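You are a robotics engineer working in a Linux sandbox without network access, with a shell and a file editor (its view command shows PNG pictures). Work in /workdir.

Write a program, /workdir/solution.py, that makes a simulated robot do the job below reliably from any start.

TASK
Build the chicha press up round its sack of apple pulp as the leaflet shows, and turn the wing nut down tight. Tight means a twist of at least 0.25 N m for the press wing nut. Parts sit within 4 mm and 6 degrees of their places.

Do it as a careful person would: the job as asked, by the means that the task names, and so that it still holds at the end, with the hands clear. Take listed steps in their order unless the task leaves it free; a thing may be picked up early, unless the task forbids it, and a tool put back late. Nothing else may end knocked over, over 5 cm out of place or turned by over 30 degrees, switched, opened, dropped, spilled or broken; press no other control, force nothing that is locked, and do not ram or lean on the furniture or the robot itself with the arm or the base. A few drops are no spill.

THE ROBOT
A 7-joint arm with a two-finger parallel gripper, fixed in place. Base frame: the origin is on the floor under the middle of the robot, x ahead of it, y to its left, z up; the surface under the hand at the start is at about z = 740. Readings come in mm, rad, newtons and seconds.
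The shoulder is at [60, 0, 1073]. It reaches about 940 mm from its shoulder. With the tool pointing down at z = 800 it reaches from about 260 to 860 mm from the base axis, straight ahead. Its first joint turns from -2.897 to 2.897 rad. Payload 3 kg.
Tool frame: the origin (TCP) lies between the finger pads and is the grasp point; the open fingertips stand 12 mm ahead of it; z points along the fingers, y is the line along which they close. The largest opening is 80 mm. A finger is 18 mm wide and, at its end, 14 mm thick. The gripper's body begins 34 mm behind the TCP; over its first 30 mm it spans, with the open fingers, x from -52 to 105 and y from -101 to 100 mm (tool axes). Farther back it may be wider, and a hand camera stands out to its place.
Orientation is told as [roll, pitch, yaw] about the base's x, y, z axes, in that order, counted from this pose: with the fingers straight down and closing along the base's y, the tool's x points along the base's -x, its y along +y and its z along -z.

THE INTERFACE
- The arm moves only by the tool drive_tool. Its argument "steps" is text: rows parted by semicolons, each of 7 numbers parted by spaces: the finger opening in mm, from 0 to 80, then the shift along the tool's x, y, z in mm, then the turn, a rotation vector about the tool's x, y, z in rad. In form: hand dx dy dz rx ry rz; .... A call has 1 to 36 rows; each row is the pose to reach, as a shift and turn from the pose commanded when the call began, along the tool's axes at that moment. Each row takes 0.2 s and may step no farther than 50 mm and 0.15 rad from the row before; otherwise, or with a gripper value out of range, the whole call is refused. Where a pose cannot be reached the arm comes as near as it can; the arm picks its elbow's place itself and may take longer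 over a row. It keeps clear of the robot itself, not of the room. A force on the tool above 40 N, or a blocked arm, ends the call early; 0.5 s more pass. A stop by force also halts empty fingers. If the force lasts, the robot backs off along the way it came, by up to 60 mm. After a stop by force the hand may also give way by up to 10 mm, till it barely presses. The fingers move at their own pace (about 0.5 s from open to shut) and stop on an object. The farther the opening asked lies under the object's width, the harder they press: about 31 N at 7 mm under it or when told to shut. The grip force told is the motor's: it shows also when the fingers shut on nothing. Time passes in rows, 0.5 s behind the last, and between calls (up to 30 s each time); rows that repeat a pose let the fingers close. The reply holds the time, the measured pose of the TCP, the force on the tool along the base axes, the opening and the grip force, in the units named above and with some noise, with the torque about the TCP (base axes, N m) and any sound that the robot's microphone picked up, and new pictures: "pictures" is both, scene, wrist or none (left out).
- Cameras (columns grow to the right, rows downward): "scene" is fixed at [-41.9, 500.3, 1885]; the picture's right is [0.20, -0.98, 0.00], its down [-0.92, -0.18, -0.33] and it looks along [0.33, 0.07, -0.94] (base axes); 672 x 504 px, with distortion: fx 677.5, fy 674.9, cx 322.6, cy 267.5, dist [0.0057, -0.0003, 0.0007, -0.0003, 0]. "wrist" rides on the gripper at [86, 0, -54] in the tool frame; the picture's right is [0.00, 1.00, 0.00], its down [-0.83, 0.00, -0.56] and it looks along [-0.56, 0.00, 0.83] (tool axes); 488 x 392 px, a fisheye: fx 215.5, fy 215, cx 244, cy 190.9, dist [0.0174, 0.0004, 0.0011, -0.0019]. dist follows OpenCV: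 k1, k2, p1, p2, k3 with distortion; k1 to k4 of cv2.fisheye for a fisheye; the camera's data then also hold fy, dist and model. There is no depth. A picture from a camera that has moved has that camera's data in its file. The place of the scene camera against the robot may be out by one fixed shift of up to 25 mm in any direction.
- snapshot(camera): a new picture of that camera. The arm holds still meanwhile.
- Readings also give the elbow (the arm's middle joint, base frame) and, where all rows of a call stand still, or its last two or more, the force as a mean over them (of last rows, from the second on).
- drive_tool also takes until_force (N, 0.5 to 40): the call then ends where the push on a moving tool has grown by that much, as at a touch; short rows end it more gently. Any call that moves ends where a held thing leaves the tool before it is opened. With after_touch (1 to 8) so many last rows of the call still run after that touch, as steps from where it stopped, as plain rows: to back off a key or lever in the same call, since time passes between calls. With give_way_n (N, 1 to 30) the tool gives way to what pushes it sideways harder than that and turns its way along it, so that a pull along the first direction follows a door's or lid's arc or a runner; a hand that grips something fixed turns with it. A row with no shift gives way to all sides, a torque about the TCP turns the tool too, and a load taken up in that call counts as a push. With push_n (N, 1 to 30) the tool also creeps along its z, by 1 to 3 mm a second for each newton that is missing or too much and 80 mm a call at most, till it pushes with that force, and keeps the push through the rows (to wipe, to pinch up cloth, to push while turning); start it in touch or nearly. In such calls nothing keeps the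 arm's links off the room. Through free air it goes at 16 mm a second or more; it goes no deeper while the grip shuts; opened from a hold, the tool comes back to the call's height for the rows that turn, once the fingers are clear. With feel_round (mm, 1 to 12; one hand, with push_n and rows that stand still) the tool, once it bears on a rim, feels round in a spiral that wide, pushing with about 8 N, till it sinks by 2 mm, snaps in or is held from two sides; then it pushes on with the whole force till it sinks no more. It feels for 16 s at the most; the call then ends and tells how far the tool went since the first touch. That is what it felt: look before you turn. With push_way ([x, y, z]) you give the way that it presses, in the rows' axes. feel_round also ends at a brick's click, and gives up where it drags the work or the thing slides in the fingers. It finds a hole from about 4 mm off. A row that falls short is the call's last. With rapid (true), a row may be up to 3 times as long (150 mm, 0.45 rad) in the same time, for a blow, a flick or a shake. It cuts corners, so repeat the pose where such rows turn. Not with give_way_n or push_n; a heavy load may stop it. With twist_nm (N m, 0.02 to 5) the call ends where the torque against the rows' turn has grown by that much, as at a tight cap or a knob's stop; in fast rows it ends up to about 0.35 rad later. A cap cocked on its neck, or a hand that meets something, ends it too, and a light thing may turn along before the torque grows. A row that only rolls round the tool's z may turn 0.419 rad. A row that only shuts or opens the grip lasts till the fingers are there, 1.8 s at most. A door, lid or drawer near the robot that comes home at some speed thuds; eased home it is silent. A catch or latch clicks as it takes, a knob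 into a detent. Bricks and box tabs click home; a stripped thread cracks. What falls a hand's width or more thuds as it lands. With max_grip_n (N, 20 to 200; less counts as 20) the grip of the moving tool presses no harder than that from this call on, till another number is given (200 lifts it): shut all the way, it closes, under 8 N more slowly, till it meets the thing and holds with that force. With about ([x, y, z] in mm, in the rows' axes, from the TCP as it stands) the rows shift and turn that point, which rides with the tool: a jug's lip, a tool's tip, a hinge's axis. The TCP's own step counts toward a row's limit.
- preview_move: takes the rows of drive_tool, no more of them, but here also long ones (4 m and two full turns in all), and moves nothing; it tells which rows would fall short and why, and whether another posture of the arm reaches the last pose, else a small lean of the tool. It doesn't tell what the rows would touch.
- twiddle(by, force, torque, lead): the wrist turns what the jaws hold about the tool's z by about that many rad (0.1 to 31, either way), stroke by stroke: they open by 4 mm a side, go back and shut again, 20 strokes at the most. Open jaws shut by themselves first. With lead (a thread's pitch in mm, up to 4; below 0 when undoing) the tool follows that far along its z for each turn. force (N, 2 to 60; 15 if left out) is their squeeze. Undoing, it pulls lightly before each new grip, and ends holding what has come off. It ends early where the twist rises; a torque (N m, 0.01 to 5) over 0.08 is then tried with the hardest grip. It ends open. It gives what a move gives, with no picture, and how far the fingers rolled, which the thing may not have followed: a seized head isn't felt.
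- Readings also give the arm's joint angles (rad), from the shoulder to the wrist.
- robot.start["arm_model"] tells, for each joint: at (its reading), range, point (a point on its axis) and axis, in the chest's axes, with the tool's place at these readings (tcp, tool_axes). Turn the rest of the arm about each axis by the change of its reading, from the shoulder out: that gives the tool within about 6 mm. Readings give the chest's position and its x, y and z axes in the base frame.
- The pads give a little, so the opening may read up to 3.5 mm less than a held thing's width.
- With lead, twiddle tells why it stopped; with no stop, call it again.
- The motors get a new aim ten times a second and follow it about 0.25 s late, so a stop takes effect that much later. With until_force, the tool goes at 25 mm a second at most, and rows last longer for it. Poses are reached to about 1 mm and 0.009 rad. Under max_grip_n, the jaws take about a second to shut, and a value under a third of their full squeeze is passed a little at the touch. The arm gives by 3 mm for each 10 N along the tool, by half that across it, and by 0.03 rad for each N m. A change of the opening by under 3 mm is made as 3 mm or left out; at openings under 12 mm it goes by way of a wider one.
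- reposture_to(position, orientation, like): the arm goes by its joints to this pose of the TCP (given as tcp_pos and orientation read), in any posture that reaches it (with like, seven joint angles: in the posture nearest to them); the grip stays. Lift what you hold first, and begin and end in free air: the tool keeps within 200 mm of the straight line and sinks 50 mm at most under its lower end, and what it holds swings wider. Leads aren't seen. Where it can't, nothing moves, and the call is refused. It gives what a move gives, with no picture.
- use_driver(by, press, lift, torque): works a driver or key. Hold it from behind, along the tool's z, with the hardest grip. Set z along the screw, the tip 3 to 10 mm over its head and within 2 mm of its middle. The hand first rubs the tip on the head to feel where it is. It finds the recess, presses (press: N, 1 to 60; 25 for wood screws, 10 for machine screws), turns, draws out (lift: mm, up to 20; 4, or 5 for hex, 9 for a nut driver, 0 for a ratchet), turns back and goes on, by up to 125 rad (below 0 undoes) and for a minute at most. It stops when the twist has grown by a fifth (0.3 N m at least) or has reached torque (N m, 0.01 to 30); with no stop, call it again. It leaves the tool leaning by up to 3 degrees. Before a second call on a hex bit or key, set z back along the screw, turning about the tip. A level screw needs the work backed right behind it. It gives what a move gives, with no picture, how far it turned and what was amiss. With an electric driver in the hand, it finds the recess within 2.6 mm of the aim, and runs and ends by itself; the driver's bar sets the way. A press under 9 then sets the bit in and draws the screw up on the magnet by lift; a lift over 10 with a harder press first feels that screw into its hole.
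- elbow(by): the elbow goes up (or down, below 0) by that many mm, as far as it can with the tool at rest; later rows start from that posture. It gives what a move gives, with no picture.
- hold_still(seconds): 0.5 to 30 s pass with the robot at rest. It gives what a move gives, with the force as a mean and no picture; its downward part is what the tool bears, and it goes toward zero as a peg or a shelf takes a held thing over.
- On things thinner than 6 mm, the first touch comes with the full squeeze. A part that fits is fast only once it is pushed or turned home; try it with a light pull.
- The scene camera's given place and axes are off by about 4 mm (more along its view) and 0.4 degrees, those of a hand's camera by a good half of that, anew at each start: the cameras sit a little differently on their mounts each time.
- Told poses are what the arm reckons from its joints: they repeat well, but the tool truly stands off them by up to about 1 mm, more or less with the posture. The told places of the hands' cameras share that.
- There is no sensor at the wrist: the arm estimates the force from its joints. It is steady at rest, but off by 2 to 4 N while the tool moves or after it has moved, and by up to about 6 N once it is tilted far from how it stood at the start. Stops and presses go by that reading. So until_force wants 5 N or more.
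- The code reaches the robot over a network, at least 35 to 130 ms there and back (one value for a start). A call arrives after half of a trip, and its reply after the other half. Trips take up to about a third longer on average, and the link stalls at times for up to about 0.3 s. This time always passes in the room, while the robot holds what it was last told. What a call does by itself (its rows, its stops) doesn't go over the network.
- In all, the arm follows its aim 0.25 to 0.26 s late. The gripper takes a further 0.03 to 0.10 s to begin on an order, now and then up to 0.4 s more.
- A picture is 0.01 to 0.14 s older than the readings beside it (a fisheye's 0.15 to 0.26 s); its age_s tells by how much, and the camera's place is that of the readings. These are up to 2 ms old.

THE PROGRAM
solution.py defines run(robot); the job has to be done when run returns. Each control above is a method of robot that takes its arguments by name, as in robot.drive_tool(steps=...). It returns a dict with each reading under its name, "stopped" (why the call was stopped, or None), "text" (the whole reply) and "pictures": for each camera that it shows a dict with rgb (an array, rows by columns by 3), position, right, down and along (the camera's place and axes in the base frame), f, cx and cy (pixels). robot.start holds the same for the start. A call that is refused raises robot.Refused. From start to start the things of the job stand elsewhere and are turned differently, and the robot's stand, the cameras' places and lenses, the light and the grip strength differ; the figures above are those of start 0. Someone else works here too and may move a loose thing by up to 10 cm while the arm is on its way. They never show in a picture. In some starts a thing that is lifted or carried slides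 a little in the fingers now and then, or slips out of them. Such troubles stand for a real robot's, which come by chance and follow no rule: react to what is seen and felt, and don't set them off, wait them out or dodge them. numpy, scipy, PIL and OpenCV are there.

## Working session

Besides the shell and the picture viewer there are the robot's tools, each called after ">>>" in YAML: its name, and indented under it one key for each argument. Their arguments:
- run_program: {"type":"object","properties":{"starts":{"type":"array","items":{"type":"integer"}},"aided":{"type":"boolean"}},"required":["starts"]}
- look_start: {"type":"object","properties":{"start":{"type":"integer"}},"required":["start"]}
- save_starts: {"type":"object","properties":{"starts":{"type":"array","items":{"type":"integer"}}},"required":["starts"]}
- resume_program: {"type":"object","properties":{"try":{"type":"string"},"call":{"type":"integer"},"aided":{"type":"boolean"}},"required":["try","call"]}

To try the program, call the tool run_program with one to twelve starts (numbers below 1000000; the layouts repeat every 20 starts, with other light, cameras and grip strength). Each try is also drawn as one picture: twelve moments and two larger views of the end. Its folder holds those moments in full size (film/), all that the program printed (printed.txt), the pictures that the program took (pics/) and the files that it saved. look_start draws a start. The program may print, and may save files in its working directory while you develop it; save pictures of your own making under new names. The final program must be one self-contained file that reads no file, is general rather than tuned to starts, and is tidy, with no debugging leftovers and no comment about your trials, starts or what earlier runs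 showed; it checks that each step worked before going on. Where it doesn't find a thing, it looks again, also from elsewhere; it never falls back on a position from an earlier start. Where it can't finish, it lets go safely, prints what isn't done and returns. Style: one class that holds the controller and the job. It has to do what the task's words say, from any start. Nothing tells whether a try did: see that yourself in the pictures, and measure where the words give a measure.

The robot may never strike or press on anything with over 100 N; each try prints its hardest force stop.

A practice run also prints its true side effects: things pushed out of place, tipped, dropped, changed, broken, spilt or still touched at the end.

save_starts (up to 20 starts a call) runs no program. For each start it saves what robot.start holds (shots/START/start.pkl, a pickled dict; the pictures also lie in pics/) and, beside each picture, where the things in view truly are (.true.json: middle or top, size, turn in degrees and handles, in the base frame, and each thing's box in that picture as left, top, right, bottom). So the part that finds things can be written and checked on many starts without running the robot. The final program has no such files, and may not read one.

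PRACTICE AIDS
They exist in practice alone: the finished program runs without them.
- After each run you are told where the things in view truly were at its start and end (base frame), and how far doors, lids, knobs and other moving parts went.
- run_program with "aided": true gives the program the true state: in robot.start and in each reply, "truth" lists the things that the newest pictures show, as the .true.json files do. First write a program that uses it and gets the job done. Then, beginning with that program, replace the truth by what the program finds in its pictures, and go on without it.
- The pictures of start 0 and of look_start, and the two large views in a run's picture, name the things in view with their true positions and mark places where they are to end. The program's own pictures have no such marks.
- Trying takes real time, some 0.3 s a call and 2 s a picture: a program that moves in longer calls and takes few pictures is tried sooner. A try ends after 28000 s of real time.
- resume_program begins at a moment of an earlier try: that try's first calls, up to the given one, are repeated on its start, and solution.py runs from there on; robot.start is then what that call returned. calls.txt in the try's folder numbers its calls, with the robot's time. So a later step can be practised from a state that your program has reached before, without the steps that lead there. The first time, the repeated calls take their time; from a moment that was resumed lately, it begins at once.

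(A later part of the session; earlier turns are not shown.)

View /workdir/runs/022_start56/film.png

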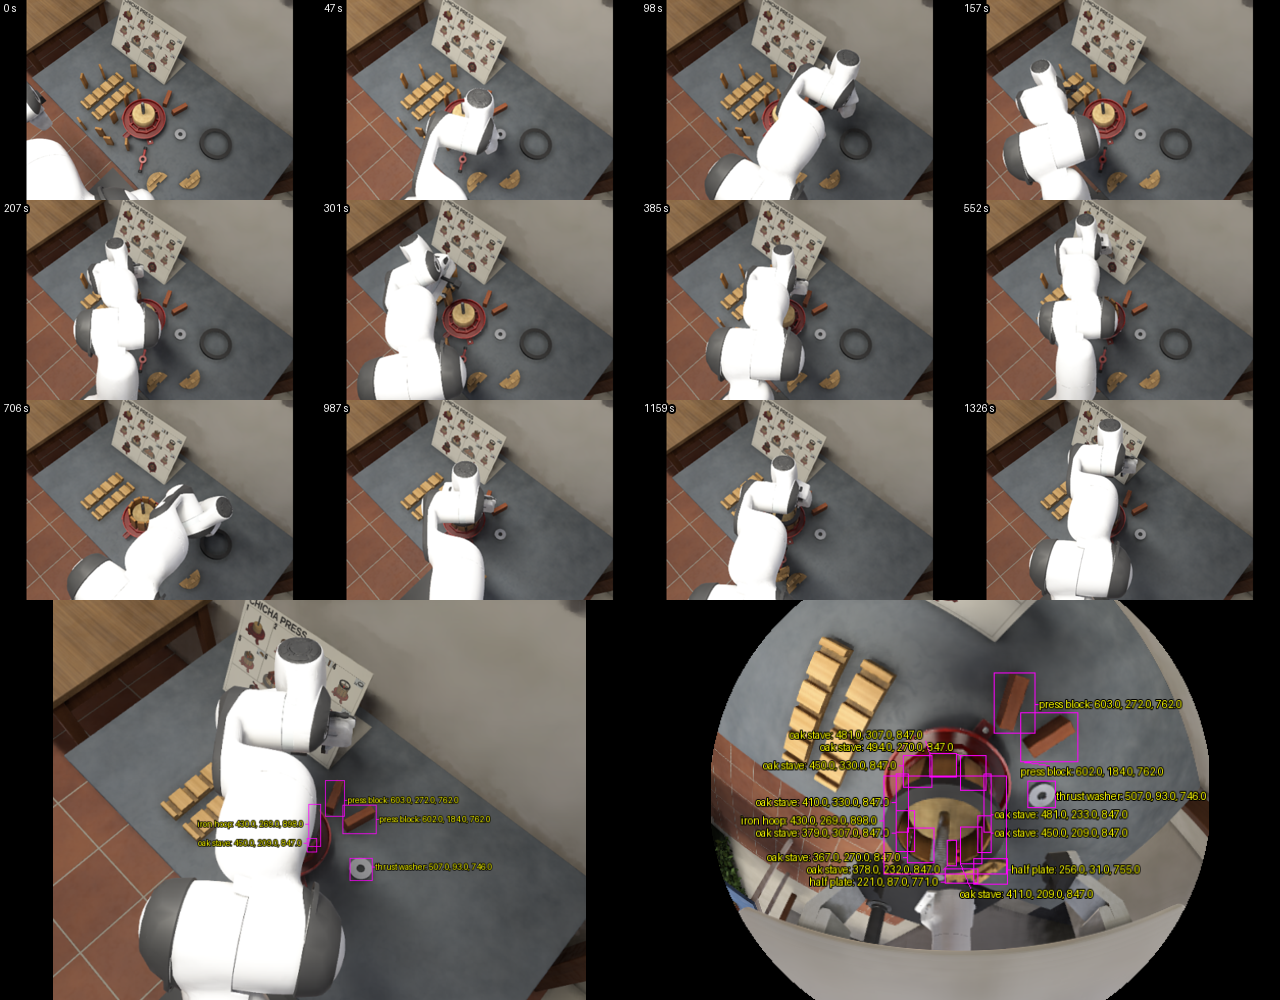

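```bash
cd /workdir && ls && wc -l src/*.py && cat src/00_head.py
```

```text
base.pkl
build.sh
cam.py
col.py
dev_a.py
dev_b.py
dev_c.py
dev_log.py
dev_nut.py
dev_survey.py
explib.py
m1.py
m2.py
m3.py
meas.py
o1.txt
o2.txt
off.py
old_survey_solution.py
ortho.py
pics
runs
shots
sol_off.py
solution.py
src
src_bak1
start0
t1.py
t10.py
t11.py
t12.py
t13.py
t14.py
t15.py
t16.py
t17.py
t18.py
t19.py
t2.py
t20.py
t21.py
t22.py
t3.py
t4.py
t5.py
t6.py
t7.py
t8.py
t9.py
v
  280 src/00_head.py
  192 src/10_arm.py
  268 src/20_vision.py
  192 src/30_search.py
  219 src/40_plan.py
  131 src/45_survey.py
  354 src/50_job.py
 1636 total
"""Builds the chicha press: staves, hoop, half plates, blocks, washer and wing nut.

Parts are found by fitting their shapes to the edges in the hand camera's pictures.
Every grasp and path is checked against those shapes before the arm takes it.
Units are mm, rad and N; a pose is a pair (rotation matrix, position).
"""
import contextlib
import functools
import itertools
from types import SimpleNamespace as Record

import cv2
import numpy as np
from scipy.spatial import cKDTree
from scipy.spatial.transform import Rotation

X, Y, Z = np.eye(3)
DOWN = np.diag([-1.0, 1.0, -1.0])       # the tool's axes at orientation zero
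TABLE = 740.0
TIP = 12.3                              # fingertips ahead of the TCP
UPPER_ARM, FOREARM, WRIST_OFFSET, HAND_LENGTH = 326.6, 392.8, 88.0, 207.0
UPPER_ARM_KINK, FOREARM_KINK = 0.255, 0.212
NEUTRAL, WOOD, BROWN, RED = range(4)    # colour classes

# The press, from the table up; its x axis points along the spout.
POCKET_RADIUS, POCKET_FLOOR, POCKET_MOUTH = 63.5, 50.0, 71.0
SACK_TOP, SPINDLE_TOP = 126.0, 230.0
STAVE_LENGTH = 115.0
HOOP_SEAT, NOTCH_FLOOR, WASHER_TOP, THREAD_START = 149.0, 149.0, 206.0, 219.5
TWIST = 0.8                             # N m on the nut: what is asked, and a margin for the reading's error

STOCK = dict(leaflet=1, rack=2, stave=10, block=2, plate=2, nut=1, hoop=1, washer=1)
FAR = 5000
LOOKOUT = 310.0                         # a height above the table that clears all things
WORK_AREA = (250, 600)                  # how far the table reaches in front of the press, and beside it
AWKWARD = 14                            # the cost from which a part is better set down and taken anew
SURE = 0.4                              # the rating from which a thing counts as seen
# How far a pose may be off: shifts along x, y, z, then turns about them.
FLAT = np.array([10, 10, 0, 0, 0, 0.2])
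FREE = np.array([4, 4, 4, 0.08, 0.08, 0.08])
IN_HAND = np.array([1.5, 0.3, 1.5, 0.02, 0.04, 0.02])


class Trouble(Exception):
    """A step did not go as it should."""


def turn(vector):
    return Rotation.from_rotvec(vector).as_matrix()


def turn_vector(matrix):
    return Rotation.from_matrix(matrix).as_rotvec()


def unit(v):
    return v / (np.linalg.norm(v, axis=-1, keepdims=True) + 1e-9)


def heading(v):
    return np.arctan2(v[1], v[0])


def wrap(angle, low=-np.pi):
    return (angle - low) % (2 * np.pi) + low


def compose(a, b):
    return a[0] @ b[0], a[0] @ b[1] + a[1]


def inverse(a):
    return a[0].T, -a[0].T @ a[1]


def shifted(pose, by):
    return pose[0], pose[1] + by


def camera_pose(picture):
    left, _, right = np.linalg.svd(np.array([picture['right'], picture['down'], picture['along']], float).T)
    return left @ right, np.array(picture['position'], float)


def solid(low, high, radius=np.inf, bore=0.0, axes=np.eye(3), at=(0, 0, 0)):
    """A box, cut down to a cylinder or tube about its own z axis where radii are given."""
    return Record(low=np.array(low, float), high=np.array(high, float), radius=radius, bore=bore,
                  axes=axes, at=np.array(at, float))


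def tube(radius, bottom, top, bore=0.0, **placing):
    return solid((-radius - 1, -radius - 1, bottom), (radius + 1, radius + 1, top), radius, bore, **placing)


def gap_to(s, points):
    """Distance of points from a solid, negative inside it."""
    p = (points - s.at) @ s.axes
    d = np.maximum(s.low - p, p - s.high)
    if np.isfinite(s.radius):
        r = np.hypot(p[..., 0], p[..., 1])
        ring = np.maximum(r - s.radius, s.bore - r if s.bore else -np.inf)
        d = np.stack([np.maximum(ring, d[..., :2].max(-1)), d[..., 2]], -1)
    return np.linalg.norm(np.maximum(d, 0), axis=-1) + np.minimum(d.max(-1), 0)


def ray_to(s, origin, rays):
    """How far rays go till they meet a solid; infinite where they miss it."""
    o, d = (origin - s.at) @ s.axes, rays @ s.axes + 1e-9
    a, b = (s.low - o) / d, (s.high - o) / d
    enter, leave = np.minimum(a, b).max(-1), np.maximum(a, b).min(-1)
    if np.isfinite(s.radius):
        flat = (d[..., :2] ** 2).sum(-1)
        nearest = -(d[..., :2] @ o[:2]) / flat
        miss = o[:2] @ o[:2] - nearest ** 2 * flat
        half = np.sqrt(np.maximum(s.radius ** 2 - miss, 0) / flat)
        enter, leave = np.maximum(enter, nearest - half), np.minimum(leave, nearest + half)
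        half = np.sqrt(np.maximum(s.bore ** 2 - miss, 0) / flat)
        enter = np.where(abs(enter - nearest) < half, nearest + half, enter)
    return np.where((enter < leave) & (enter > 0), enter, np.inf)


def between(a, b, step):
    """The middles of equal pieces of a line, each about a step long."""
    a, b = np.asarray(a, float), np.asarray(b, float)
    n = max(1, int(round(np.linalg.norm(b - a) / step)))
    return a + np.multiply.outer((np.arange(n) + 0.5) / n, b - a)


def line(a, b, face, other, step, smooth=0.0):
    """Edge samples, each as point, tangent, the normals of both faces, and a flag for rounds."""
    tangent = unit(np.subtract(b, a, dtype=float))
    return [np.r_[p, tangent, face, other, smooth] for p in between(a, b, step)]


def turned_rows(rows, axes):
    """Samples whose leading columns are vectors, with those vectors turned."""
    width = rows.shape[1] // 3 * 3
    return np.hstack([(rows[:, :width].reshape(-1, 3) @ axes.T).reshape(-1, width), rows[:, width:]])


def outline(s, step):
    """Edge samples and surface samples (point, normal) of one solid, in its part's frame."""
    edges, skin, ends = [], [], ((s.low, -1), (s.high, 1))
    for i, j, k in ((0, 1, 2), (1, 2, 0), (2, 0, 1)):
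        u, v, w = np.eye(3)[[i, j, k]]
        for (first, a), (second, b) in itertools.product(ends, ends):
            corner = first[j] * v + second[k] * w
            edges += line(corner + s.low[i] * u, corner + s.high[i] * u, a * v, b * w, step)
        for (end, a), p, q in itertools.product(ends, between(s.low[j] * v, s.high[j] * v, 7),
                                                between(s.low[k] * w, s.high[k] * w, 7)):
            skin.append(np.r_[end[i] * u + p + q, a * u])
    for radius, side in ((s.radius, 1), (s.bore, -1)):
        if not 0 < radius < np.inf:
            continue
        count = max(12, int(2 * np.pi * radius / step))
        left, right = turn(np.pi / count * Z), turn(-np.pi / count * Z)
        for out in turn(np.outer(np.arange(count) * 2 * np.pi / count, Z)) @ X:
            for end, a in ends:
                edges.append(np.r_[radius * out + end[2] * Z, np.cross(Z, out), side * out, a * Z, 0])
            foot, top = radius * out + s.low[2] * Z, radius * out + s.high[2] * Z
            skin += [np.r_[p, side * out] for p in between(foot, top, 7)]
            if side > 0 and s.high[2] - s.low[2] > radius:
                edges += line(foot, top, left @ out, right @ out, step, 1.0)
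    edges, skin = turned_rows(np.array(edges), s.axes), turned_rows(np.array(skin), s.axes)
    edges[:, :3] += s.at
    skin[:, :3] += s.at
    return edges[abs(gap_to(s, edges[:, :3])) < 0.05], skin[abs(gap_to(s, skin[:, :3])) < 0.05]


def shape(solids, colour, step, period=np.pi, rests=(np.eye(3),), lines=(), unseen=()):
    """A kind of thing: its solids, its visible edges and surface, and the ways it lies on a table."""
    def outside(points):
        return np.min([gap_to(s, points) for s in solids], 0) > 0.1
    edges, skin = (np.vstack(rows) for rows in zip(*(outline(s, step) for s in solids)))
    points, tangents = edges[:, :3], edges[:, 3:6]
    first, second = edges[:, 6:9], edges[:, 9:12]
    edges = edges[outside(points + 0.5 * first - 0.2 * second) & outside(points + 0.5 * second - 0.2 * first)
                  | (edges[:, 12] > 0) & outside(points + 0.3 * (first + second))]
    skin = skin[outside(skin[:, :3] + 0.5 * skin[:, 3:])]
    cloud = np.vstack([edges[edges[:, 12] == 0, :3], skin[:, :3]] + [outline(s, 8)[1][:, :3] for s in unseen])
    edges = np.vstack([edges, *lines])
    shuffle = np.random.default_rng(0).permutation
    return Record(solids=list(solids), bulk=[*solids, *unseen], edges=shuffle(edges), skin=shuffle(skin), cloud=cloud,
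                  middle=(cloud.min(0) + cloud.max(0)) / 2, span=np.ptp(cloud, axis=0).max() / 2, long_axis=np.ptp(cloud, axis=0).argmax(),
                  colour=colour, period=period or 1e-3, rests=rests, size=np.linalg.norm(cloud, axis=1).max())


def press_shape():
    rim = POCKET_MOUTH
    pocket = (line((76.4, -22, rim), (76.4, 22, rim), X, Z, 9) + line((71.2, -16, rim), (71.2, 16, rim), -X, Z, 8)
              + line((76.4, -22, POCKET_FLOOR), (76.4, 22, POCKET_FLOOR), X, X, 11)
              + line((60, 17.8, rim), (70, 17.8, rim), -Y, Z, 5) + line((60, -17.8, rim), (70, -17.8, rim), Y, Z, 5))
    lines = [turned_rows(np.array(pocket), turn(k * np.pi / 5 * Z)) for k in range(10)]
    feet = [solid((90, -15, 0), (124, 15, 6), axes=turn(a * Z)) for a in np.radians([60, 180, 300])]
    solids = [tube(105.5, 44.5, 66, bore=101.4), tube(101.5, 44.5, POCKET_FLOOR), tube(51.2, 70, SACK_TOP + 0.7),
              tube(7.6, SACK_TOP, SPINDLE_TOP), solid((104, -12, 44), (135, 12, 52)), *feet]
    unseen = [tube(54.5, 70, SACK_TOP - 6), tube(78, POCKET_FLOOR, rim - 1, bore=73), tube(98, 0, 44)]
    return shape(solids, RED, 9, 2 * np.pi, lines=lines, unseen=unseen)


def shapes():
    """All kinds of things. Origins lie in the middle of a part's foot, or in a box's middle."""
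    along_x, on_x, on_y = turn(np.pi / 2 * Y), turn(np.pi / 2 * X), turn(np.pi / 2 * Y)
    wings = dict(axes=along_x, at=(0, 0, 17))
    plate = [solid((-56, 0.5, 0), (-8.8, 56, 12), 55.5), solid((8.8, 0.5, 0), (56, 56, 12), 55.5),
             solid((-8.8, 9, 0), (8.8, 56, 12), 55.5), solid((-40, 22, 12), (40, 36.4, 23)),
             solid((-9, 22, 23), (9, 36.4, 31)), solid((-40, 22, 23), (-33, 36.4, 31)), solid((33, 22, 23), (40, 36.4, 31))]
    rack = [solid((-130, -29, 0), (130, 29, 8))] + [
        solid((max(x - 20.5, -130), -29, 8), (min(x + 20.5, 130), 29, 24)) for x in range(-135, 136, 54)]
    return dict(
        press=press_shape(),
        leaflet=shape([solid((-1, -210, 0), (0, 210, 297), axes=turn(-np.pi / 6 * Y), at=(0, 0, 6))], None, 14, 2 * np.pi,
                      unseen=[solid((-150, -210, 0), (-5, 210, 4))]),
        rack=shape(rack, WOOD, 14),
        stave=shape([solid((-16, -5.5, -57.5), (16, 5.5, 57.5))], WOOD, 6, rests=(np.eye(3), on_x, on_y)),
        block=shape([solid((-11, -42, -22.5), (11, 42, 22.5))], BROWN, 6, rests=(np.eye(3), on_y, on_x)),
        plate=shape(plate, WOOD, 5, 2 * np.pi),
        hoop=shape([tube(77.5, 16, 19, bore=59.5), tube(77.5, 0, 16, bore=73)], NEUTRAL, 7, None),
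        washer=shape([tube(28, 0, 12, bore=9.5)], NEUTRAL, 4, None),
        nut=shape([tube(18, 0, 28, bore=8.3), tube(6.5, -48, -17, **wings), tube(6.5, 17, 48, **wings),
                   tube(8.5, -61, -48, **wings), tube(8.5, 48, 61, **wings)], RED, 4))


def pinches(centre, closing, up, width, half, leans, anchors, backs, flips=(1,), cost=0.0):
    """Grasps across two parallel faces, as tool poses in the part's frame, with the cost of a small hold."""
    across, found = np.cross(closing, up), []
    pad = np.array(list(itertools.product(np.linspace(-8, 8, 17), (0,), np.linspace(-5, 11, 17))))
    for lean, (sideways, high), back, flip in itertools.product(np.radians(leans), anchors, backs, flips):
        along = -np.cos(lean) * up - np.sin(lean) * across
        axes = np.array([np.cross(flip * closing, along), flip * closing, along]).T
        point = sideways * across + high * up - back * along
        touched = pad @ axes.T + point
        area = ((abs(touched @ across) <= half[0]) & (abs(touched @ up) <= half[1])).sum()
        if area >= 48:
            found.append(Record(pose=(axes, point + centre), width=width, cost=cost + max(0, (150 - area) / 45) ** 2))
    return found


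def both_ways(*degrees):
    return (0, *degrees, *(-d for d in degrees))


def grasps():
    """For each kind of part, its grasps and the turns that leave it looking the same."""
    box = np.array([np.eye(3), *turn(np.pi * np.eye(3))])
    round_ = turn(np.outer(np.arange(24) * np.pi / 12, Z))
    wide, slight = both_ways(15, 30, 45, 60, 75, 90), both_ways(10, 20, 30, 45)
    along_stave = [(0, 51.5), (0, 38), (0, 20)]
    stave = (pinches(0, X, Z, 32, (5.5, 57.5), both_ways(8, 15, 22, 30, 45, 60, 75, 90), along_stave, (0, 7, 9.5, 12, 14.5, 16))
             + pinches(0, Y, Z, 11, (16, 57.5), wide, along_stave, (0, 8, 16), cost=2))
    block = (pinches(0, X, Z, 22, (42, 22.5), wide, [(y, 14) for y in both_ways(15, 30, 36)], (0, 5, 11))
             + pinches(0, Z, X, 45, (42, 11), wide, [(y, 0) for y in both_ways(20, 34)], (5, 12)))
    plate = (pinches(29 * Y + 27 * Z, X, Z, 18, (7, 4), both_ways(4, 8, 12, 20, 30), [(0, 0)], (9.2, 10.2, 11.2, 12.2), (1, -1))
             + pinches(29.2 * Y + 18 * Z, Y, Z, 14, (40, 5), slight, [(x, 0) for x in both_ways(25)], (8, 11), (1, -1)))
    hoop = pinches(68.5 * X + 9.5 * Z, X, Z, 18, (9, 9.5), both_ways(15, 30, 40, 45, 50, 55), [(0, 0)], (4, 6, 8, 10), (1, -1))
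    washer = (pinches(6 * Z, X, Z, 56, (9, 6), both_ways(10, 20), [(0, 0)], (8.2, 9.5, 11))
              + pinches(6 * Z, X, Z, 56, (9, 6), both_ways(30, 45, 55)[1:], [(0, 2), (0, 3.5), (0, 5)], (9,), cost=2))
    nut = pinches(14 * Z, Y, Z, 36, (9, 14), (0,), [(0, 0)], (2, 7))
    for skew in np.radians(both_ways(20, 35)):
        nut += pinches(14 * Z, turn(skew * Z) @ Y, Z, 36, (9, 14), slight, [(0, 0)], (6, 14), cost=AWKWARD)
    return dict(stave=(stave, box), block=(block, box), plate=(plate, box[:1]), hoop=(hoop, round_),
                washer=(washer, round_), nut=(nut, box[::3]))


@functools.lru_cache
def hand_solids(opening):
    """The gripper with its camera and flange, in the tool's frame; the fingers come first."""
    solids = []
    for top, end, width, thickness in ((-4, TIP, 9, 14.5), (-18, -4, 10, 21), (-34, -18, 10.5, 27)):
        solids += [solid((-width, opening / 2, top), (width, opening / 2 + thickness, end)),
                   solid((-width, -opening / 2 - thickness, top), (width, -opening / 2, end))]
    return solids + [solid((-18, -101, -72), (18, 101, -34)), solid((-24, -104, -105), (24, 104, -72)),
                     solid((-52, -16, -100), (-18, 16, -45)), solid((18, -5, -125), (45, 5, -85)),
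                     solid((45, -5, -110), (70, 5, -72)), solid((68, -12, -92), (112, 12, -49)),
                     tube(47, -265, -100), solid((0, -90, -160), (60, 0, -103))]


class PressBuilder:
    """The arm's controller, its eyes, and the job."""
```

```bash
cd /workdir && cat src/10_arm.py src/20_vision.py
```

```text
    def __init__(self, robot):
        self.robot = robot
        self.shapes, self.grasps = shapes(), grasps()
        self.things, self.seen_on_table, self.places, self.mishaps = [], [], [], []
        self.held = self.press = None
        self.mount, self.white = np.zeros(6), np.zeros(2)
        self.random = np.random.default_rng(0)
        self.note(robot.start)
        self.asked = min(self.opening, 80.0)
        self.lens = compose(inverse(self.tool), camera_pose(robot.start['pictures']['wrist']))
        self.shoulder = np.add(robot.start['chest position'], robot.start['arm_model']['point'][0])
        self.roll_range = robot.start['arm_model']['range'][6]

    # ------------------------------------------------------------------ moving

    def note(self, reply):
        """Takes in a reply's readings and tells whether the call was stopped."""
        self.set_tool((Rotation.from_euler('xyz', reply['orientation']).as_matrix() @ DOWN, np.array(reply['tcp_pos'], float)))
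        self.opening, self.joints, self.reply = reply['grip_width'], np.array(reply['joint angles']), reply
        return bool(reply['stopped'])

    def set_tool(self, pose):
        self.tool = pose
        if self.held:
            self.held.part.pose = compose(pose, self.held.pose)

    def send(self, rows, **limits):
        steps = ';'.join(' '.join(f'{v:.4f}' for v in (self.asked, *row)) for row in rows)
        return self.note(self.robot.drive_tool(steps=steps, **limits))

    def drive(self, poses, pace=45.0, **limits):
        """Takes the tool through poses at a pace in mm per row; tells whether it was stopped."""
        path, last = [], self.tool
        for pose in poses:
            shift, spin = pose[1] - last[1], turn_vector(pose[0] @ last[0].T)
            count = max(1, int(np.ceil(max(np.linalg.norm(shift) / pace, np.linalg.norm(spin) / 0.125))))
            path += [(turn(spin * k / count) @ last[0], last[1] + shift * k / count) for k in range(1, count + 1)]
            last = pose
        while path:
            local = [compose(inverse(self.tool), pose) for pose in path[:36]]
            rows = list(itertools.takewhile(lambda row: np.linalg.norm(row[3:]) < 1.8,
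                                            (np.r_[shift, turn_vector(axes)] for axes, shift in local)))
            if np.linalg.norm(rows[0][:3]) > 50 or np.linalg.norm(rows[0][3:]) > 0.15:
                raise Trouble('the arm does not follow its path')
            if self.send(rows, **limits):
                return True
            path = path[len(rows):]
        return False

    def settle(self, pose, tolerance=0.6):
        """Corrects the tool's pose till the foot of the held part, or the TCP, is where it should be."""
        point = np.zeros(3)
        if self.held:
            cloud = self.held.part.shape.cloud @ self.held.pose[0].T + self.held.pose[1]
            heights = cloud @ pose[0][2]
            point = cloud[heights < heights.min() + 3].mean(0)
        for _ in range(2):
            error = (self.tool[0] - pose[0]) @ point + self.tool[1] - pose[1]
            if np.linalg.norm(error * (1, 1, 0.5)) < tolerance:
                break
            self.drive([pose, pose], 10)

    def set_opening(self, width):
        self.asked = float(np.clip(width, 0, 80))
        self.send([np.zeros(6)] * 2)

    def look(self):
        """A new view from the hand camera."""
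        picture = self.robot.snapshot(camera='wrist')['pictures']['wrist']
        self.set_tool(compose(camera_pose(picture), inverse(self.lens)))
        return self.make_view(picture, self.tool)

    def posture(self, axes, points):
        """How the arm stands, with its elbow well up, for one tool pose or many, and how much that strains it."""
        def dot(a, b):
            return (a * b).sum(-1)

        def mix(a, b, angle):
            return np.cos(angle)[..., None] * a + np.sin(angle)[..., None] * b

        along = axes[..., None, :, 2]
        foot = points[..., None, :] - HAND_LENGTH * along - self.shoulder
        level = unit(np.cross(Z, foot))
        ahead = unit(np.cross(along, level))
        link = mix(ahead, np.cross(along, ahead), np.linspace(-1.5, 1.5, 21))
        side, wrist = np.cross(link, along), foot - WRIST_OFFSET * link
        reach, straight, level = np.linalg.norm(wrist, axis=-1), unit(wrist), unit(np.cross(Z, wrist))
        up = np.cross(straight, level)
        dip = np.arccos(np.clip((reach ** 2 + FOREARM ** 2 - UPPER_ARM ** 2) / (2 * reach * FOREARM), -1, 1))
        sine = dot(straight, side) / np.tan(dip + FOREARM_KINK) / np.hypot(dot(up, side), dot(level, side))
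        swivel = np.arcsin(np.clip(sine, -1, 1)) - np.arctan2(dot(up, side), dot(level, side))
        up = mix(up, level, swivel)
        fore, hinge = mix(straight, -up, dip + FOREARM_KINK), np.cross(up, straight)
        bend = np.arctan2(dot(fore, link), dot(fore, along))
        twist = np.arctan2(dot(np.cross(hinge, side), fore), dot(hinge, side))
        middle = np.mean(self.roll_range)
        roll = wrap(np.arctan2(dot(axes[..., None, :, 0], side), -dot(axes[..., None, :, 0], link)), middle - np.pi)
        excess = np.maximum([(reach - 685) / 10, (240 - reach) / 10, (-0.3 - bend) / 0.1, (abs(twist) - 1.0) / 0.3,
                             (abs(swivel) - 0.15) / 0.3, (abs(sine) > 1) * 9.0], 0)
        strain = np.where(excess.max(0) > 2.2, np.inf, (excess ** 2).sum(0))
        elbow = wrist - FOREARM * mix(straight, -up, dip)
        lift = np.arctan2(dot(elbow, np.cross(level, Z)), elbow[..., 2]) - UPPER_ARM_KINK
        joints = [np.arctan2(wrist[..., 1], wrist[..., 0]), lift, 0 * lift, np.arccos(fore[..., 2]) - lift, twist, bend, roll]
        strain_at_roll = np.maximum((abs(roll - middle) - np.ptp(self.roll_range) / 2 + 0.3) / 0.25, 0) ** 2
        table = np.concatenate([np.stack([strain + strain_at_roll, reach, *joints], -1), wrist + self.shoulder, side, fore], -1)
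        best = ((excess[2:] ** 2).sum(0) + swivel ** 2 + 0.05 * twist ** 2).argmin(-1)
        table = np.take_along_axis(table, best[..., None, None], -2)[..., 0, :]
        wrist, side, fore = np.split(table[..., 9:], 3, -1)
        balls = np.stack([wrist, wrist + 75 * side, wrist + 65 * side - 90 * fore, wrist - 130 * fore, wrist - 230 * fore], -2)
        return Record(strain=table[..., 0], reach=table[..., 1], joints=table[..., 2:9], balls=balls)

    def to_polar(self, pose, roll=None):
        """A tool pose as azimuth, radius and height round the shoulder, lean (two numbers) and spin."""
        offset = pose[1] - self.shoulder
        axes = turn(-heading(offset) * Z) @ pose[0]
        lean = unit(np.cross(-Z, axes[:, 2])) * np.arccos(np.clip(-axes[2, 2], -1, 1))
        roll = self.posture(*pose).joints[6] if roll is None else roll
        spin = wrap(heading(-turn(-lean) @ axes[:, 0]), -roll - np.pi)
        return np.array([heading(offset), np.hypot(*offset[:2]), pose[1][2], lean[0], lean[1], spin])

    def from_polar(self, polar):
        azimuth, radius, height, forward, sideways, spin = polar
        facing = turn(azimuth * Z)
        return (facing @ turn([forward, sideways, 0]) @ turn(spin * Z) @ DOWN,
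                self.shoulder * [1, 1, 0] + facing @ (radius, 0, height))

    def cloud(self, without=()):
        """Points on all the things that stand about."""
        skipped = [*without, self.held and self.held.part]
        return np.vstack([np.full((1, 3), 1e4)] + [t.shape.cloud @ t.pose[0].T + t.pose[1] for t in self.things
                                                   if not any(t is other for other in skipped)])

    def room(self, pose, opening, cloud):
        """The gaps that the fingers, and the rest of the hand and arm, keep from a cloud and from the table."""
        local = (cloud - pose[1]) @ pose[0]
        balls = self.posture(*pose).balls
        tall = cloud[cloud[:, 2] > balls[:, 2].min() - 90]
        arm = np.linalg.norm(tall[:, None] - balls, axis=2).min(initial=balls[:, 2].min() - TABLE) - 68
        solids, gaps = hand_solids(round(opening)), []
        for group in (solids[:6], solids[6:]):
            low, high = np.min([s.low for s in group], 0), np.max([s.high for s in group], 0)
            near = local[((local > low - 25) & (local < high + 25)).all(1)]
            lowest = min(np.minimum(pose[0][2] * s.low, pose[0][2] * s.high).sum() for s in group)
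            gaps.append(min([gap_to(s, near).min(initial=25) for s in group] + [pose[1][2] + lowest - TABLE + 2.5]))
        return gaps[0], min(gaps[1], arm)

    def free_gap(self, pose, cloud):
        """The gap that the hand and what it holds keep from everything else."""
        gap = min(self.room(pose, self.opening, cloud))
        if self.held:
            axes, origin = compose(pose, self.held.pose)
            kind = self.held.part.shape
            near = (cloud[np.linalg.norm(cloud - origin, axis=1) < kind.size + 25] - origin) @ axes
            gap = min([gap, (kind.cloud @ axes[2]).min() + origin[2] - TABLE] + [gap_to(s, near).min(initial=25) for s in kind.bulk])
        return gap

    def within_reach(self, polar, least, most):
        """A polar pose as a plain one, moved in or out till the wrist is so far from the shoulder."""
        for _ in range(3):
            reach = self.posture(*self.from_polar(polar)).reach
            polar = polar + np.eye(6)[1] * (np.clip(reach, least, most) - reach)
        return self.from_polar(polar)

    def sweep(self, first, last):
        """Poses between two polar ones, drawn in where they would be out of reach."""
        change = last - first
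        length = np.linalg.norm(change[:3] * [max(first[1], last[1]), 1, 1])
        count = int(np.ceil(max(length / 40, (abs(change[0] + change[5]) + np.linalg.norm(change[3:5])) / 0.115, 1)))
        return [self.within_reach(first + change * k / count, 222, 708) for k in range(1, count + 1)]

    def route(self, goal):
        """The lowest path to a pose that goes up, across and down with room to spare."""
        first, last = self.to_polar(self.tool, self.joints[6]), self.to_polar(goal)
        cloud = self.cloud()
        margin = min(20, self.free_gap(self.tool, cloud) - 1, self.free_gap(goal, cloud) - 1)
        for height in np.arange(max(first[2], last[2]), max(first[2], last[2], TABLE + 450) + 1, 25):
            up, down = first.copy(), last.copy()
            up[2] = down[2] = height
            across = self.sweep(up, down)
            spare = margin if len(across) < 3 else 20
            if all(self.free_gap(pose, cloud) > spare for pose in across[1:-1]):
                break
        return (self.sweep(first, up) + across + across[-1:] + self.sweep(down, last))[:-1] + [goal, goal]

    def travel(self, goal, opening=None):
        """Goes through free air to a pose."""
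        self.asked = self.asked if opening is None else opening
        stopped = self.drive(self.route(goal))
        if stopped or np.linalg.norm(self.tool[1] - goal[1]) > 8 or np.linalg.norm(turn_vector(self.tool[0] @ goal[0].T)) > 0.08:
            raise Trouble(f'the arm did not get to its goal ({self.reply["stopped"]})')

    # ------------------------------------------------------------------ pictures

    def make_view(self, picture, tool=None):
        """A picture made ready for fitting: colour classes and the directions of its edges."""
        rgb = np.asarray(picture['rgb'], np.uint8)
        view = Record(told=camera_pose(picture), rgb=rgb, tool=tool,
                      focal=np.array([picture['f'], picture.get('fy', picture['f'])]), opening=self.opening,
                      centre=np.array([picture['cx'], picture['cy']]), dist=np.array(picture.get('dist', [0] * 5)),
                      fisheye=picture.get('model') == 'fisheye')
        soft = np.log(cv2.GaussianBlur(rgb.astype(np.float32), (0, 0), 0.7) + 12)
        dx, dy = (cv2.Sobel(soft, cv2.CV_32F, *d, scale=0.125) for d in ((1, 0), (0, 1)))
        tensor = cv2.GaussianBlur(np.dstack([(dx * dx - dy * dy).sum(2), 2 * (dx * dy).sum(2),
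                                             (dx * dx + dy * dy).sum(2)]), (0, 0), 0.8)
        view.depth = np.broadcast_to(np.uint16(FAR), rgb.shape[:2])
        view.flow = (127 * tensor[..., :2] / (tensor[..., 2:] + 0.035 ** 2)).astype(np.int8)
        self.update_view(view)
        return view

    def update_view(self, view):
        """Applies the camera's calibration and white balance, and masks the hand."""
        view.axes, view.position = view.told[0].T, view.told[1]
        if view.tool is not None:
            view.position = view.position + self.mount[:3] @ view.axes
            view.axes = turn(self.mount[3:]).T @ view.axes
        tint = self.tints(view) - self.white
        chroma = tint.sum(2)
        hue = tint[..., 1] / np.maximum(chroma, 1e-3)
        view.colours = (np.select([hue > 0.5, hue > 0.2], [WOOD, BROWN], RED) * (chroma > 0.27)).astype(np.uint8)
        view.blind = np.zeros(chroma.shape, np.uint8)
        if view.tool is not None:
            rows, columns = np.indices(chroma.shape)
            view.blind[np.hypot(columns - view.centre[0], rows - view.centre[1]) > 236] = 1
            for s in hand_solids(view.opening)[:6]:
                corners = np.array(list(itertools.product(*zip(s.low - 0.5, s.high + 0.5))))
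                pixels = self.project(view, corners @ view.tool[0].T + view.tool[1])
                cv2.fillConvexPoly(view.blind, cv2.convexHull(np.rint(pixels).astype(np.int32)), 1)
            body = np.c_[np.full(15, 19.0), np.linspace(-101, 101, 15), np.full(15, -32.0)]
            rim = np.vstack([self.project(view, body @ view.tool[0].T + view.tool[1]), [[600, 500], [-100, 500]]])
            cv2.fillPoly(view.blind, [np.rint(rim).astype(np.int32)], 1)
        view.blind[:2] = view.blind[-2:] = view.blind[:, :2] = view.blind[:, -2:] = 1

    @staticmethod
    def tints(view):
        """Log ratios of red to green and of green to blue."""
        return -np.diff(np.log(cv2.GaussianBlur(view.rgb.astype(np.float32), (0, 0), 0.8) + 4), axis=2)

    @staticmethod
    def project(view, points):
        q = (points - view.position) @ view.axes.T
        k = view.dist
        if view.fisheye:
            r = np.hypot(q[..., 0], q[..., 1]) + 1e-9
            angle = np.arctan2(r, q[..., 2])
            square = np.minimum(angle * angle, 2.5)
            scale = angle * (1 + square * (k[0] + square * (k[1] + square * (k[2] + square * k[3])))) / r
        else:
            scale = 1 / np.maximum(q[..., 2], 1.0)
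            scale = scale * (1 + k[0] * (q[..., 0] ** 2 + q[..., 1] ** 2) * scale ** 2)
        return q[..., :2] * scale[..., None] * view.focal + view.centre

    @staticmethod
    def pixel_index(view, pixels):
        height, width = view.blind.shape
        return (np.clip(pixels[..., 1] + 0.5, 0, height - 1).astype(int),
                np.clip(pixels[..., 0] + 0.5, 0, width - 1).astype(int))

    @staticmethod
    def depths(view, rays, things):
        """How far rays from the camera go till they meet one of these things."""
        depths = np.full(rays.shape[:-1], np.inf)
        for thing in things:
            axes, origin = thing.pose
            offset = origin - view.position
            near = offset @ offset - (rays @ offset) ** 2 < thing.shape.size ** 2
            if near.any():
                local = rays[near] @ axes
                depths[near] = np.min([depths[near]] + [ray_to(s, -offset @ axes, local) for s in thing.shape.bulk], 0)
        return depths

    def hidden(self, view, points, things):
        rays = points - view.position
        return self.depths(view, unit(rays), things) < np.linalg.norm(rays, axis=-1) - 1.5

    def shade(self, views):
        """Gives each view a depth picture of the things that are known."""
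        for view in views:
            height, width = view.blind.shape
            flat = (np.dstack(np.meshgrid(np.arange(0.5, width, 2), np.arange(0.5, height, 2))) - view.centre) / view.focal
            angle = np.linalg.norm(flat, axis=2, keepdims=True)
            angle = angle / (1 + view.dist[0] * angle ** 2)
            rays = np.dstack([unit(flat) * np.sin(angle), np.cos(angle)]) @ view.axes
            depth = cv2.erode(np.minimum(self.depths(view, rays, self.things), FAR).astype(np.uint16), np.ones((2, 2)))
            view.depth = cv2.resize(depth, (width, height), interpolation=cv2.INTER_NEAREST)

    def nearest_views(self, views, point, count):
        """The views that show a point best."""
        shown = [v for v in views if not v.blind[self.pixel_index(v, self.project(v, point))]]
        return sorted(shown, key=lambda v: np.linalg.norm(v.position - point))[:count]

    def colour_share(self, views, points, colour, fresh=False):
        """For each point, the share of the views in which it has this colour; fresh leaves known things out."""
        votes, weights = np.zeros(points.shape[:-1]), np.zeros(points.shape[:-1])
        for view in views:
            index = self.pixel_index(view, self.project(view, points))
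            distance, depth = np.linalg.norm(points - view.position, axis=-1), view.depth[index]
            right = view.colours[index] == colour
            weight = (view.blind[index] == 0) * (distance < depth + 4) * np.clip(2.5 - distance / 260, 0.02, 1)
            if fresh:
                weight *= np.where(right & (depth < FAR), 0.1, 1)
            votes += weight * right
            weights += weight
        return votes / np.maximum(weights, 0.7 if len(views) > 1 else 0.01)

    # ------------------------------------------------------------------ fitting shapes

    def edge_samples(self, view, edges, axes, origins):
        """Where edges show for one pose or many: points, pixels, unit normals and weights."""
        eye = np.einsum('...ij,...i->...j', axes, view.position - origins)
        first, second = (eye @ n.T > (n * edges[:, :3]).sum(1) for n in (edges[:, 6:9], edges[:, 9:12]))
        weights = np.where(first ^ second, 1.0, 0.5 * (first & (edges[:, 12] == 0)))
        back = np.swapaxes(axes, -1, -2)
        points = edges[:, :3] @ back + origins[..., None, :]
        pixels = self.project(view, points)
        along = self.project(view, points + edges[:, 3:6] @ back) - pixels
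        length = np.hypot(along[..., 0], along[..., 1]) + 1e-9
        scale = view.focal[0] / np.linalg.norm(origins - view.position, axis=-1)[..., None]
        weights = weights * np.minimum(length / scale, 1) * (view.blind[self.pixel_index(view, pixels)] == 0)
        return points, pixels, along[..., ::-1] * [-1, 1] / length[..., None], weights

    def edge_match(self, view, pixels, normals):
        """1 where the picture has an edge across the normal, -1 where it has one along it."""
        flow = view.flow[self.pixel_index(view, pixels)]
        u, v = normals[..., 0], normals[..., 1]
        return (flow[..., 0] * (u * u - v * v) + flow[..., 1] * (2 * u * v)) / 127

    def rate_poses(self, kind, axes, origins, views, samples):
        """How well each of many poses matches the edges in the views."""
        edges = self.shapes[kind].edges
        edges = edges[edges[:, 12] == 0][:samples].astype(np.float32)
        reach = 480 + self.shapes[kind].size
        totals, weights = np.zeros(len(origins)), np.full(len(origins), 0.4 * len(edges))
        for view in views:
            nearness = np.clip((reach - np.linalg.norm(origins - view.position, axis=1)) / 120, 0, 1)
            near = np.flatnonzero(nearness * (view.blind[self.pixel_index(view, self.project(view, origins))] == 0))
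            for batch in np.array_split(near, 1 + len(near) * len(edges) // 30000):
                points, pixels, normals, shown = self.edge_samples(view, edges, axes[batch], origins[batch])
                shown *= np.linalg.norm(points - view.position, axis=-1) < view.depth[self.pixel_index(view, pixels)] + 8
                totals[batch] += nearness[batch] * (shown * self.edge_match(view, pixels, normals)).sum(1)
                weights[batch] += nearness[batch] * shown.sum(1)
        return totals / weights

    def visible_edges(self, view, thing):
        points, pixels, normals, weights = self.edge_samples(view, thing.shape.edges, *thing.pose)
        seen = weights > 0.15
        seen[seen] = ~self.hidden(view, points[seen], [thing] + [t for t in self.things if t is not thing])
        return points[seen], pixels[seen], normals[seen], weights[seen]

    def match(self, thing, views):
        """How well a thing's edges and colour show where it is thought to be, and how much of it is in view."""
        total = weight = coloured = faces = 0.0
        skin = thing.shape.skin[:150]
        points, outward = skin[:, :3] @ thing.pose[0].T + thing.pose[1], skin[:, 3:] @ thing.pose[0].T
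        for view in views:
            _, pixels, normals, weights = self.visible_edges(view, thing)
            total += weights @ self.edge_match(view, pixels, normals)
            weight += weights.sum()
            index = self.pixel_index(view, self.project(view, points))
            facing = np.maximum((unit(view.position - points) * outward).sum(1), 0) * (view.blind[index] == 0)
            facing *= ~self.hidden(view, points, [thing] + [t for t in self.things if t is not thing])
            coloured += facing @ (view.colours[index] == thing.shape.colour)
            faces += facing.sum()
        return Record(edges=total / (weight + 2), colour=coloured / (faces + 1e-6), amount=weight)

    @staticmethod
    def find_edges(view, pixels, normals, reach):
        """The offset, in pixels along each normal, of the likeliest edge, and that edge's strength."""
        steps = np.arange(-reach - 1.5, reach + 1.6, 0.5)
        spots = pixels[:, None] + steps[:, None] * normals[:, None]
        image, side = view.rgb.astype(np.float32), (normals[:, ::-1] * [-1, 1])[:, None]
        profile = sum(cv2.remap(image, (spots + k * side).astype(np.float32), None, cv2.INTER_CUBIC,
                                borderMode=cv2.BORDER_REPLICATE) for k in (-1.2, 0, 1.2)) / 3
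        slope = np.linalg.norm(profile[:, 2:] - profile[:, :-2], axis=2)
        before, here, after = slope[:, :-2], slope[:, 1:-1], slope[:, 2:]
        contrast = here / (profile[:, 2:-2].mean(2) + 25) * (here >= before) * (here > after)
        merit = np.sqrt(np.minimum(contrast, 0.5)) * np.exp(-(steps[2:-2] / reach) ** 2)
        best = np.arange(len(pixels)), merit.argmax(1)
        fine = 0.25 * (before - after)[best] / np.minimum((before - 2 * here + after)[best], -1e-6)
        return steps[2:-2][best[1]] + np.clip(fine, -0.3, 0.3), contrast[best]

    def edge_equations(self, view, thing, reach, pivot):
        """Linear equations for a thing's shift and turn, and for those of the camera on its mount."""
        points, pixels, normals, weights = self.visible_edges(view, thing)
        if not len(points):
            return np.zeros((0, 12)), np.zeros(0), np.zeros(0)
        offsets, contrast = self.find_edges(view, pixels, normals, reach)
        slope = np.stack([((self.project(view, points + 0.1 * e) - pixels) * normals).sum(1) for e in (X, Y, Z)], 1) * 10
        rows = np.hstack([slope, np.cross(points - pivot, slope),
                          -slope @ view.axes.T, -np.cross(points - view.position, slope) @ view.axes.T])
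        return rows, offsets, weights * np.clip(contrast / 0.08 - 0.4, 0, 1)

    def fit(self, thing, views, slack=FLAT, reaches=(4, 3, 2, 1.5, 1.5), frame=None):
        """Moves a thing onto its edges in the views; slack is how far it may be off, along and about a frame."""
        axes, pivot = frame or (np.eye(3), self.middle(thing))
        basis, moved = np.kron(np.eye(2), axes) * slack, np.zeros(6)
        for reach in reaches:
            rows, offsets, weights = map(np.concatenate, zip(*(self.edge_equations(v, thing, reach, pivot) for v in views)))
            rows, step = rows[:, :6] @ basis, np.zeros(6)
            for _ in range(4):
                weighted = rows.T * (weights / (1 + ((offsets - rows @ step) * 3 / reach) ** 2))
                step = np.linalg.solve(weighted @ rows + 0.5 * np.eye(6), weighted @ offsets - 0.5 * moved)
            moved += step
            shift, spin = np.split(basis @ step, 2)
            thing.pose = turn(spin) @ thing.pose[0], turn(spin) @ (thing.pose[1] - pivot) + pivot + shift

    def hunt(self, thing, views, slack, frame=None):
        """Fits a thing that may be far off, starting from many poses about its own, and gives its rating."""
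        axes, pivot = frame or (np.eye(3), self.middle(thing))
        first, tries = thing.pose, []
        for k in range(30):
            shift, spin = np.split(np.kron(np.eye(2), axes) @ (self.random.normal(size=6) * slack * np.sqrt(k / 10)), 2)
            thing.pose = compose((turn(spin), pivot + shift), shifted(first, -pivot))
            self.fit(thing, views, slack, (12, 8, 5, 3, 2, 1.5) if k else (5, 3, 2, 1.5), frame)
            tries.append((self.rating(thing, views) + 0.05 * (k == 0), -k, thing.pose))
        thing.pose = max(tries)[2]
        return self.rating(thing, views)

    def calibrate(self, things, views, reaches):
        """Fits the hand camera's place on its mount, together with things that stand on the table."""
        size = 6 + 3 * len(things)
        prior = np.r_[(0.5 / np.array([2, 2, 4, 0.004, 0.004, 0.004])) ** 2, np.tile([0.01, 0.01, 10], len(things))]
        for reach in reaches:
            equations = []
            for (k, thing), view in itertools.product(enumerate(things), views):
                if np.linalg.norm(view.position - thing.pose[1]) < 450:
                    rows, offsets, weights = self.edge_equations(view, thing, reach, thing.pose[1])
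                    wide = np.zeros((len(rows), size))
                    wide[:, :6], wide[:, 6 + 3 * k:9 + 3 * k] = rows[:, 6:], rows[:, [0, 1, 5]]
                    equations.append((wide, offsets, weights))
            rows, offsets, weights = map(np.concatenate, zip(*equations))
            step, pull = np.zeros(size), prior * np.r_[self.mount, np.zeros(size - 6)]
            for _ in range(5):
                weighted = rows.T * (weights / (1 + ((offsets - rows @ step) * 3 / reach) ** 2))
                step = np.linalg.solve(weighted @ rows + np.diag(prior), weighted @ offsets - pull)
            self.mount = self.mount + step[:6]
            for thing, (dx, dy, spin) in zip(things, step[6:].reshape(-1, 3)):
                thing.pose = turn(spin * Z) @ thing.pose[0], thing.pose[1] + (dx, dy, 0)
            for view in views:
                self.update_view(view)

    def thing(self, kind, pose):
        return Record(kind=kind, shape=self.shapes[kind], pose=pose, place=None, doubtful=True, score=1.0)

    def balance_white(self, views, centre):
        """Takes the table's colour as neutral."""
        points = self.grid(centre, 250, 10) + TABLE * Z
        tints = np.vstack([self.tints(v)[self.pixel_index(v, self.project(v, points))][
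            v.blind[self.pixel_index(v, self.project(v, points))] == 0] for v in views])
        self.white = np.median(tints[tints.sum(1) < np.percentile(tints.sum(1), 20) + 0.12], 0)
        for view in views:
            self.update_view(view)

    @staticmethod
    def grid(centre, radius, step):
        """Points at height zero that cover a disc."""
        ticks = np.arange(-(radius // step), radius // step + 1) * step
        offsets = np.array([(x, y, 0.0) for x in ticks for y in ticks if x * x + y * y <= radius * radius])
        return offsets + np.array([centre[0], centre[1], 0.0])
```

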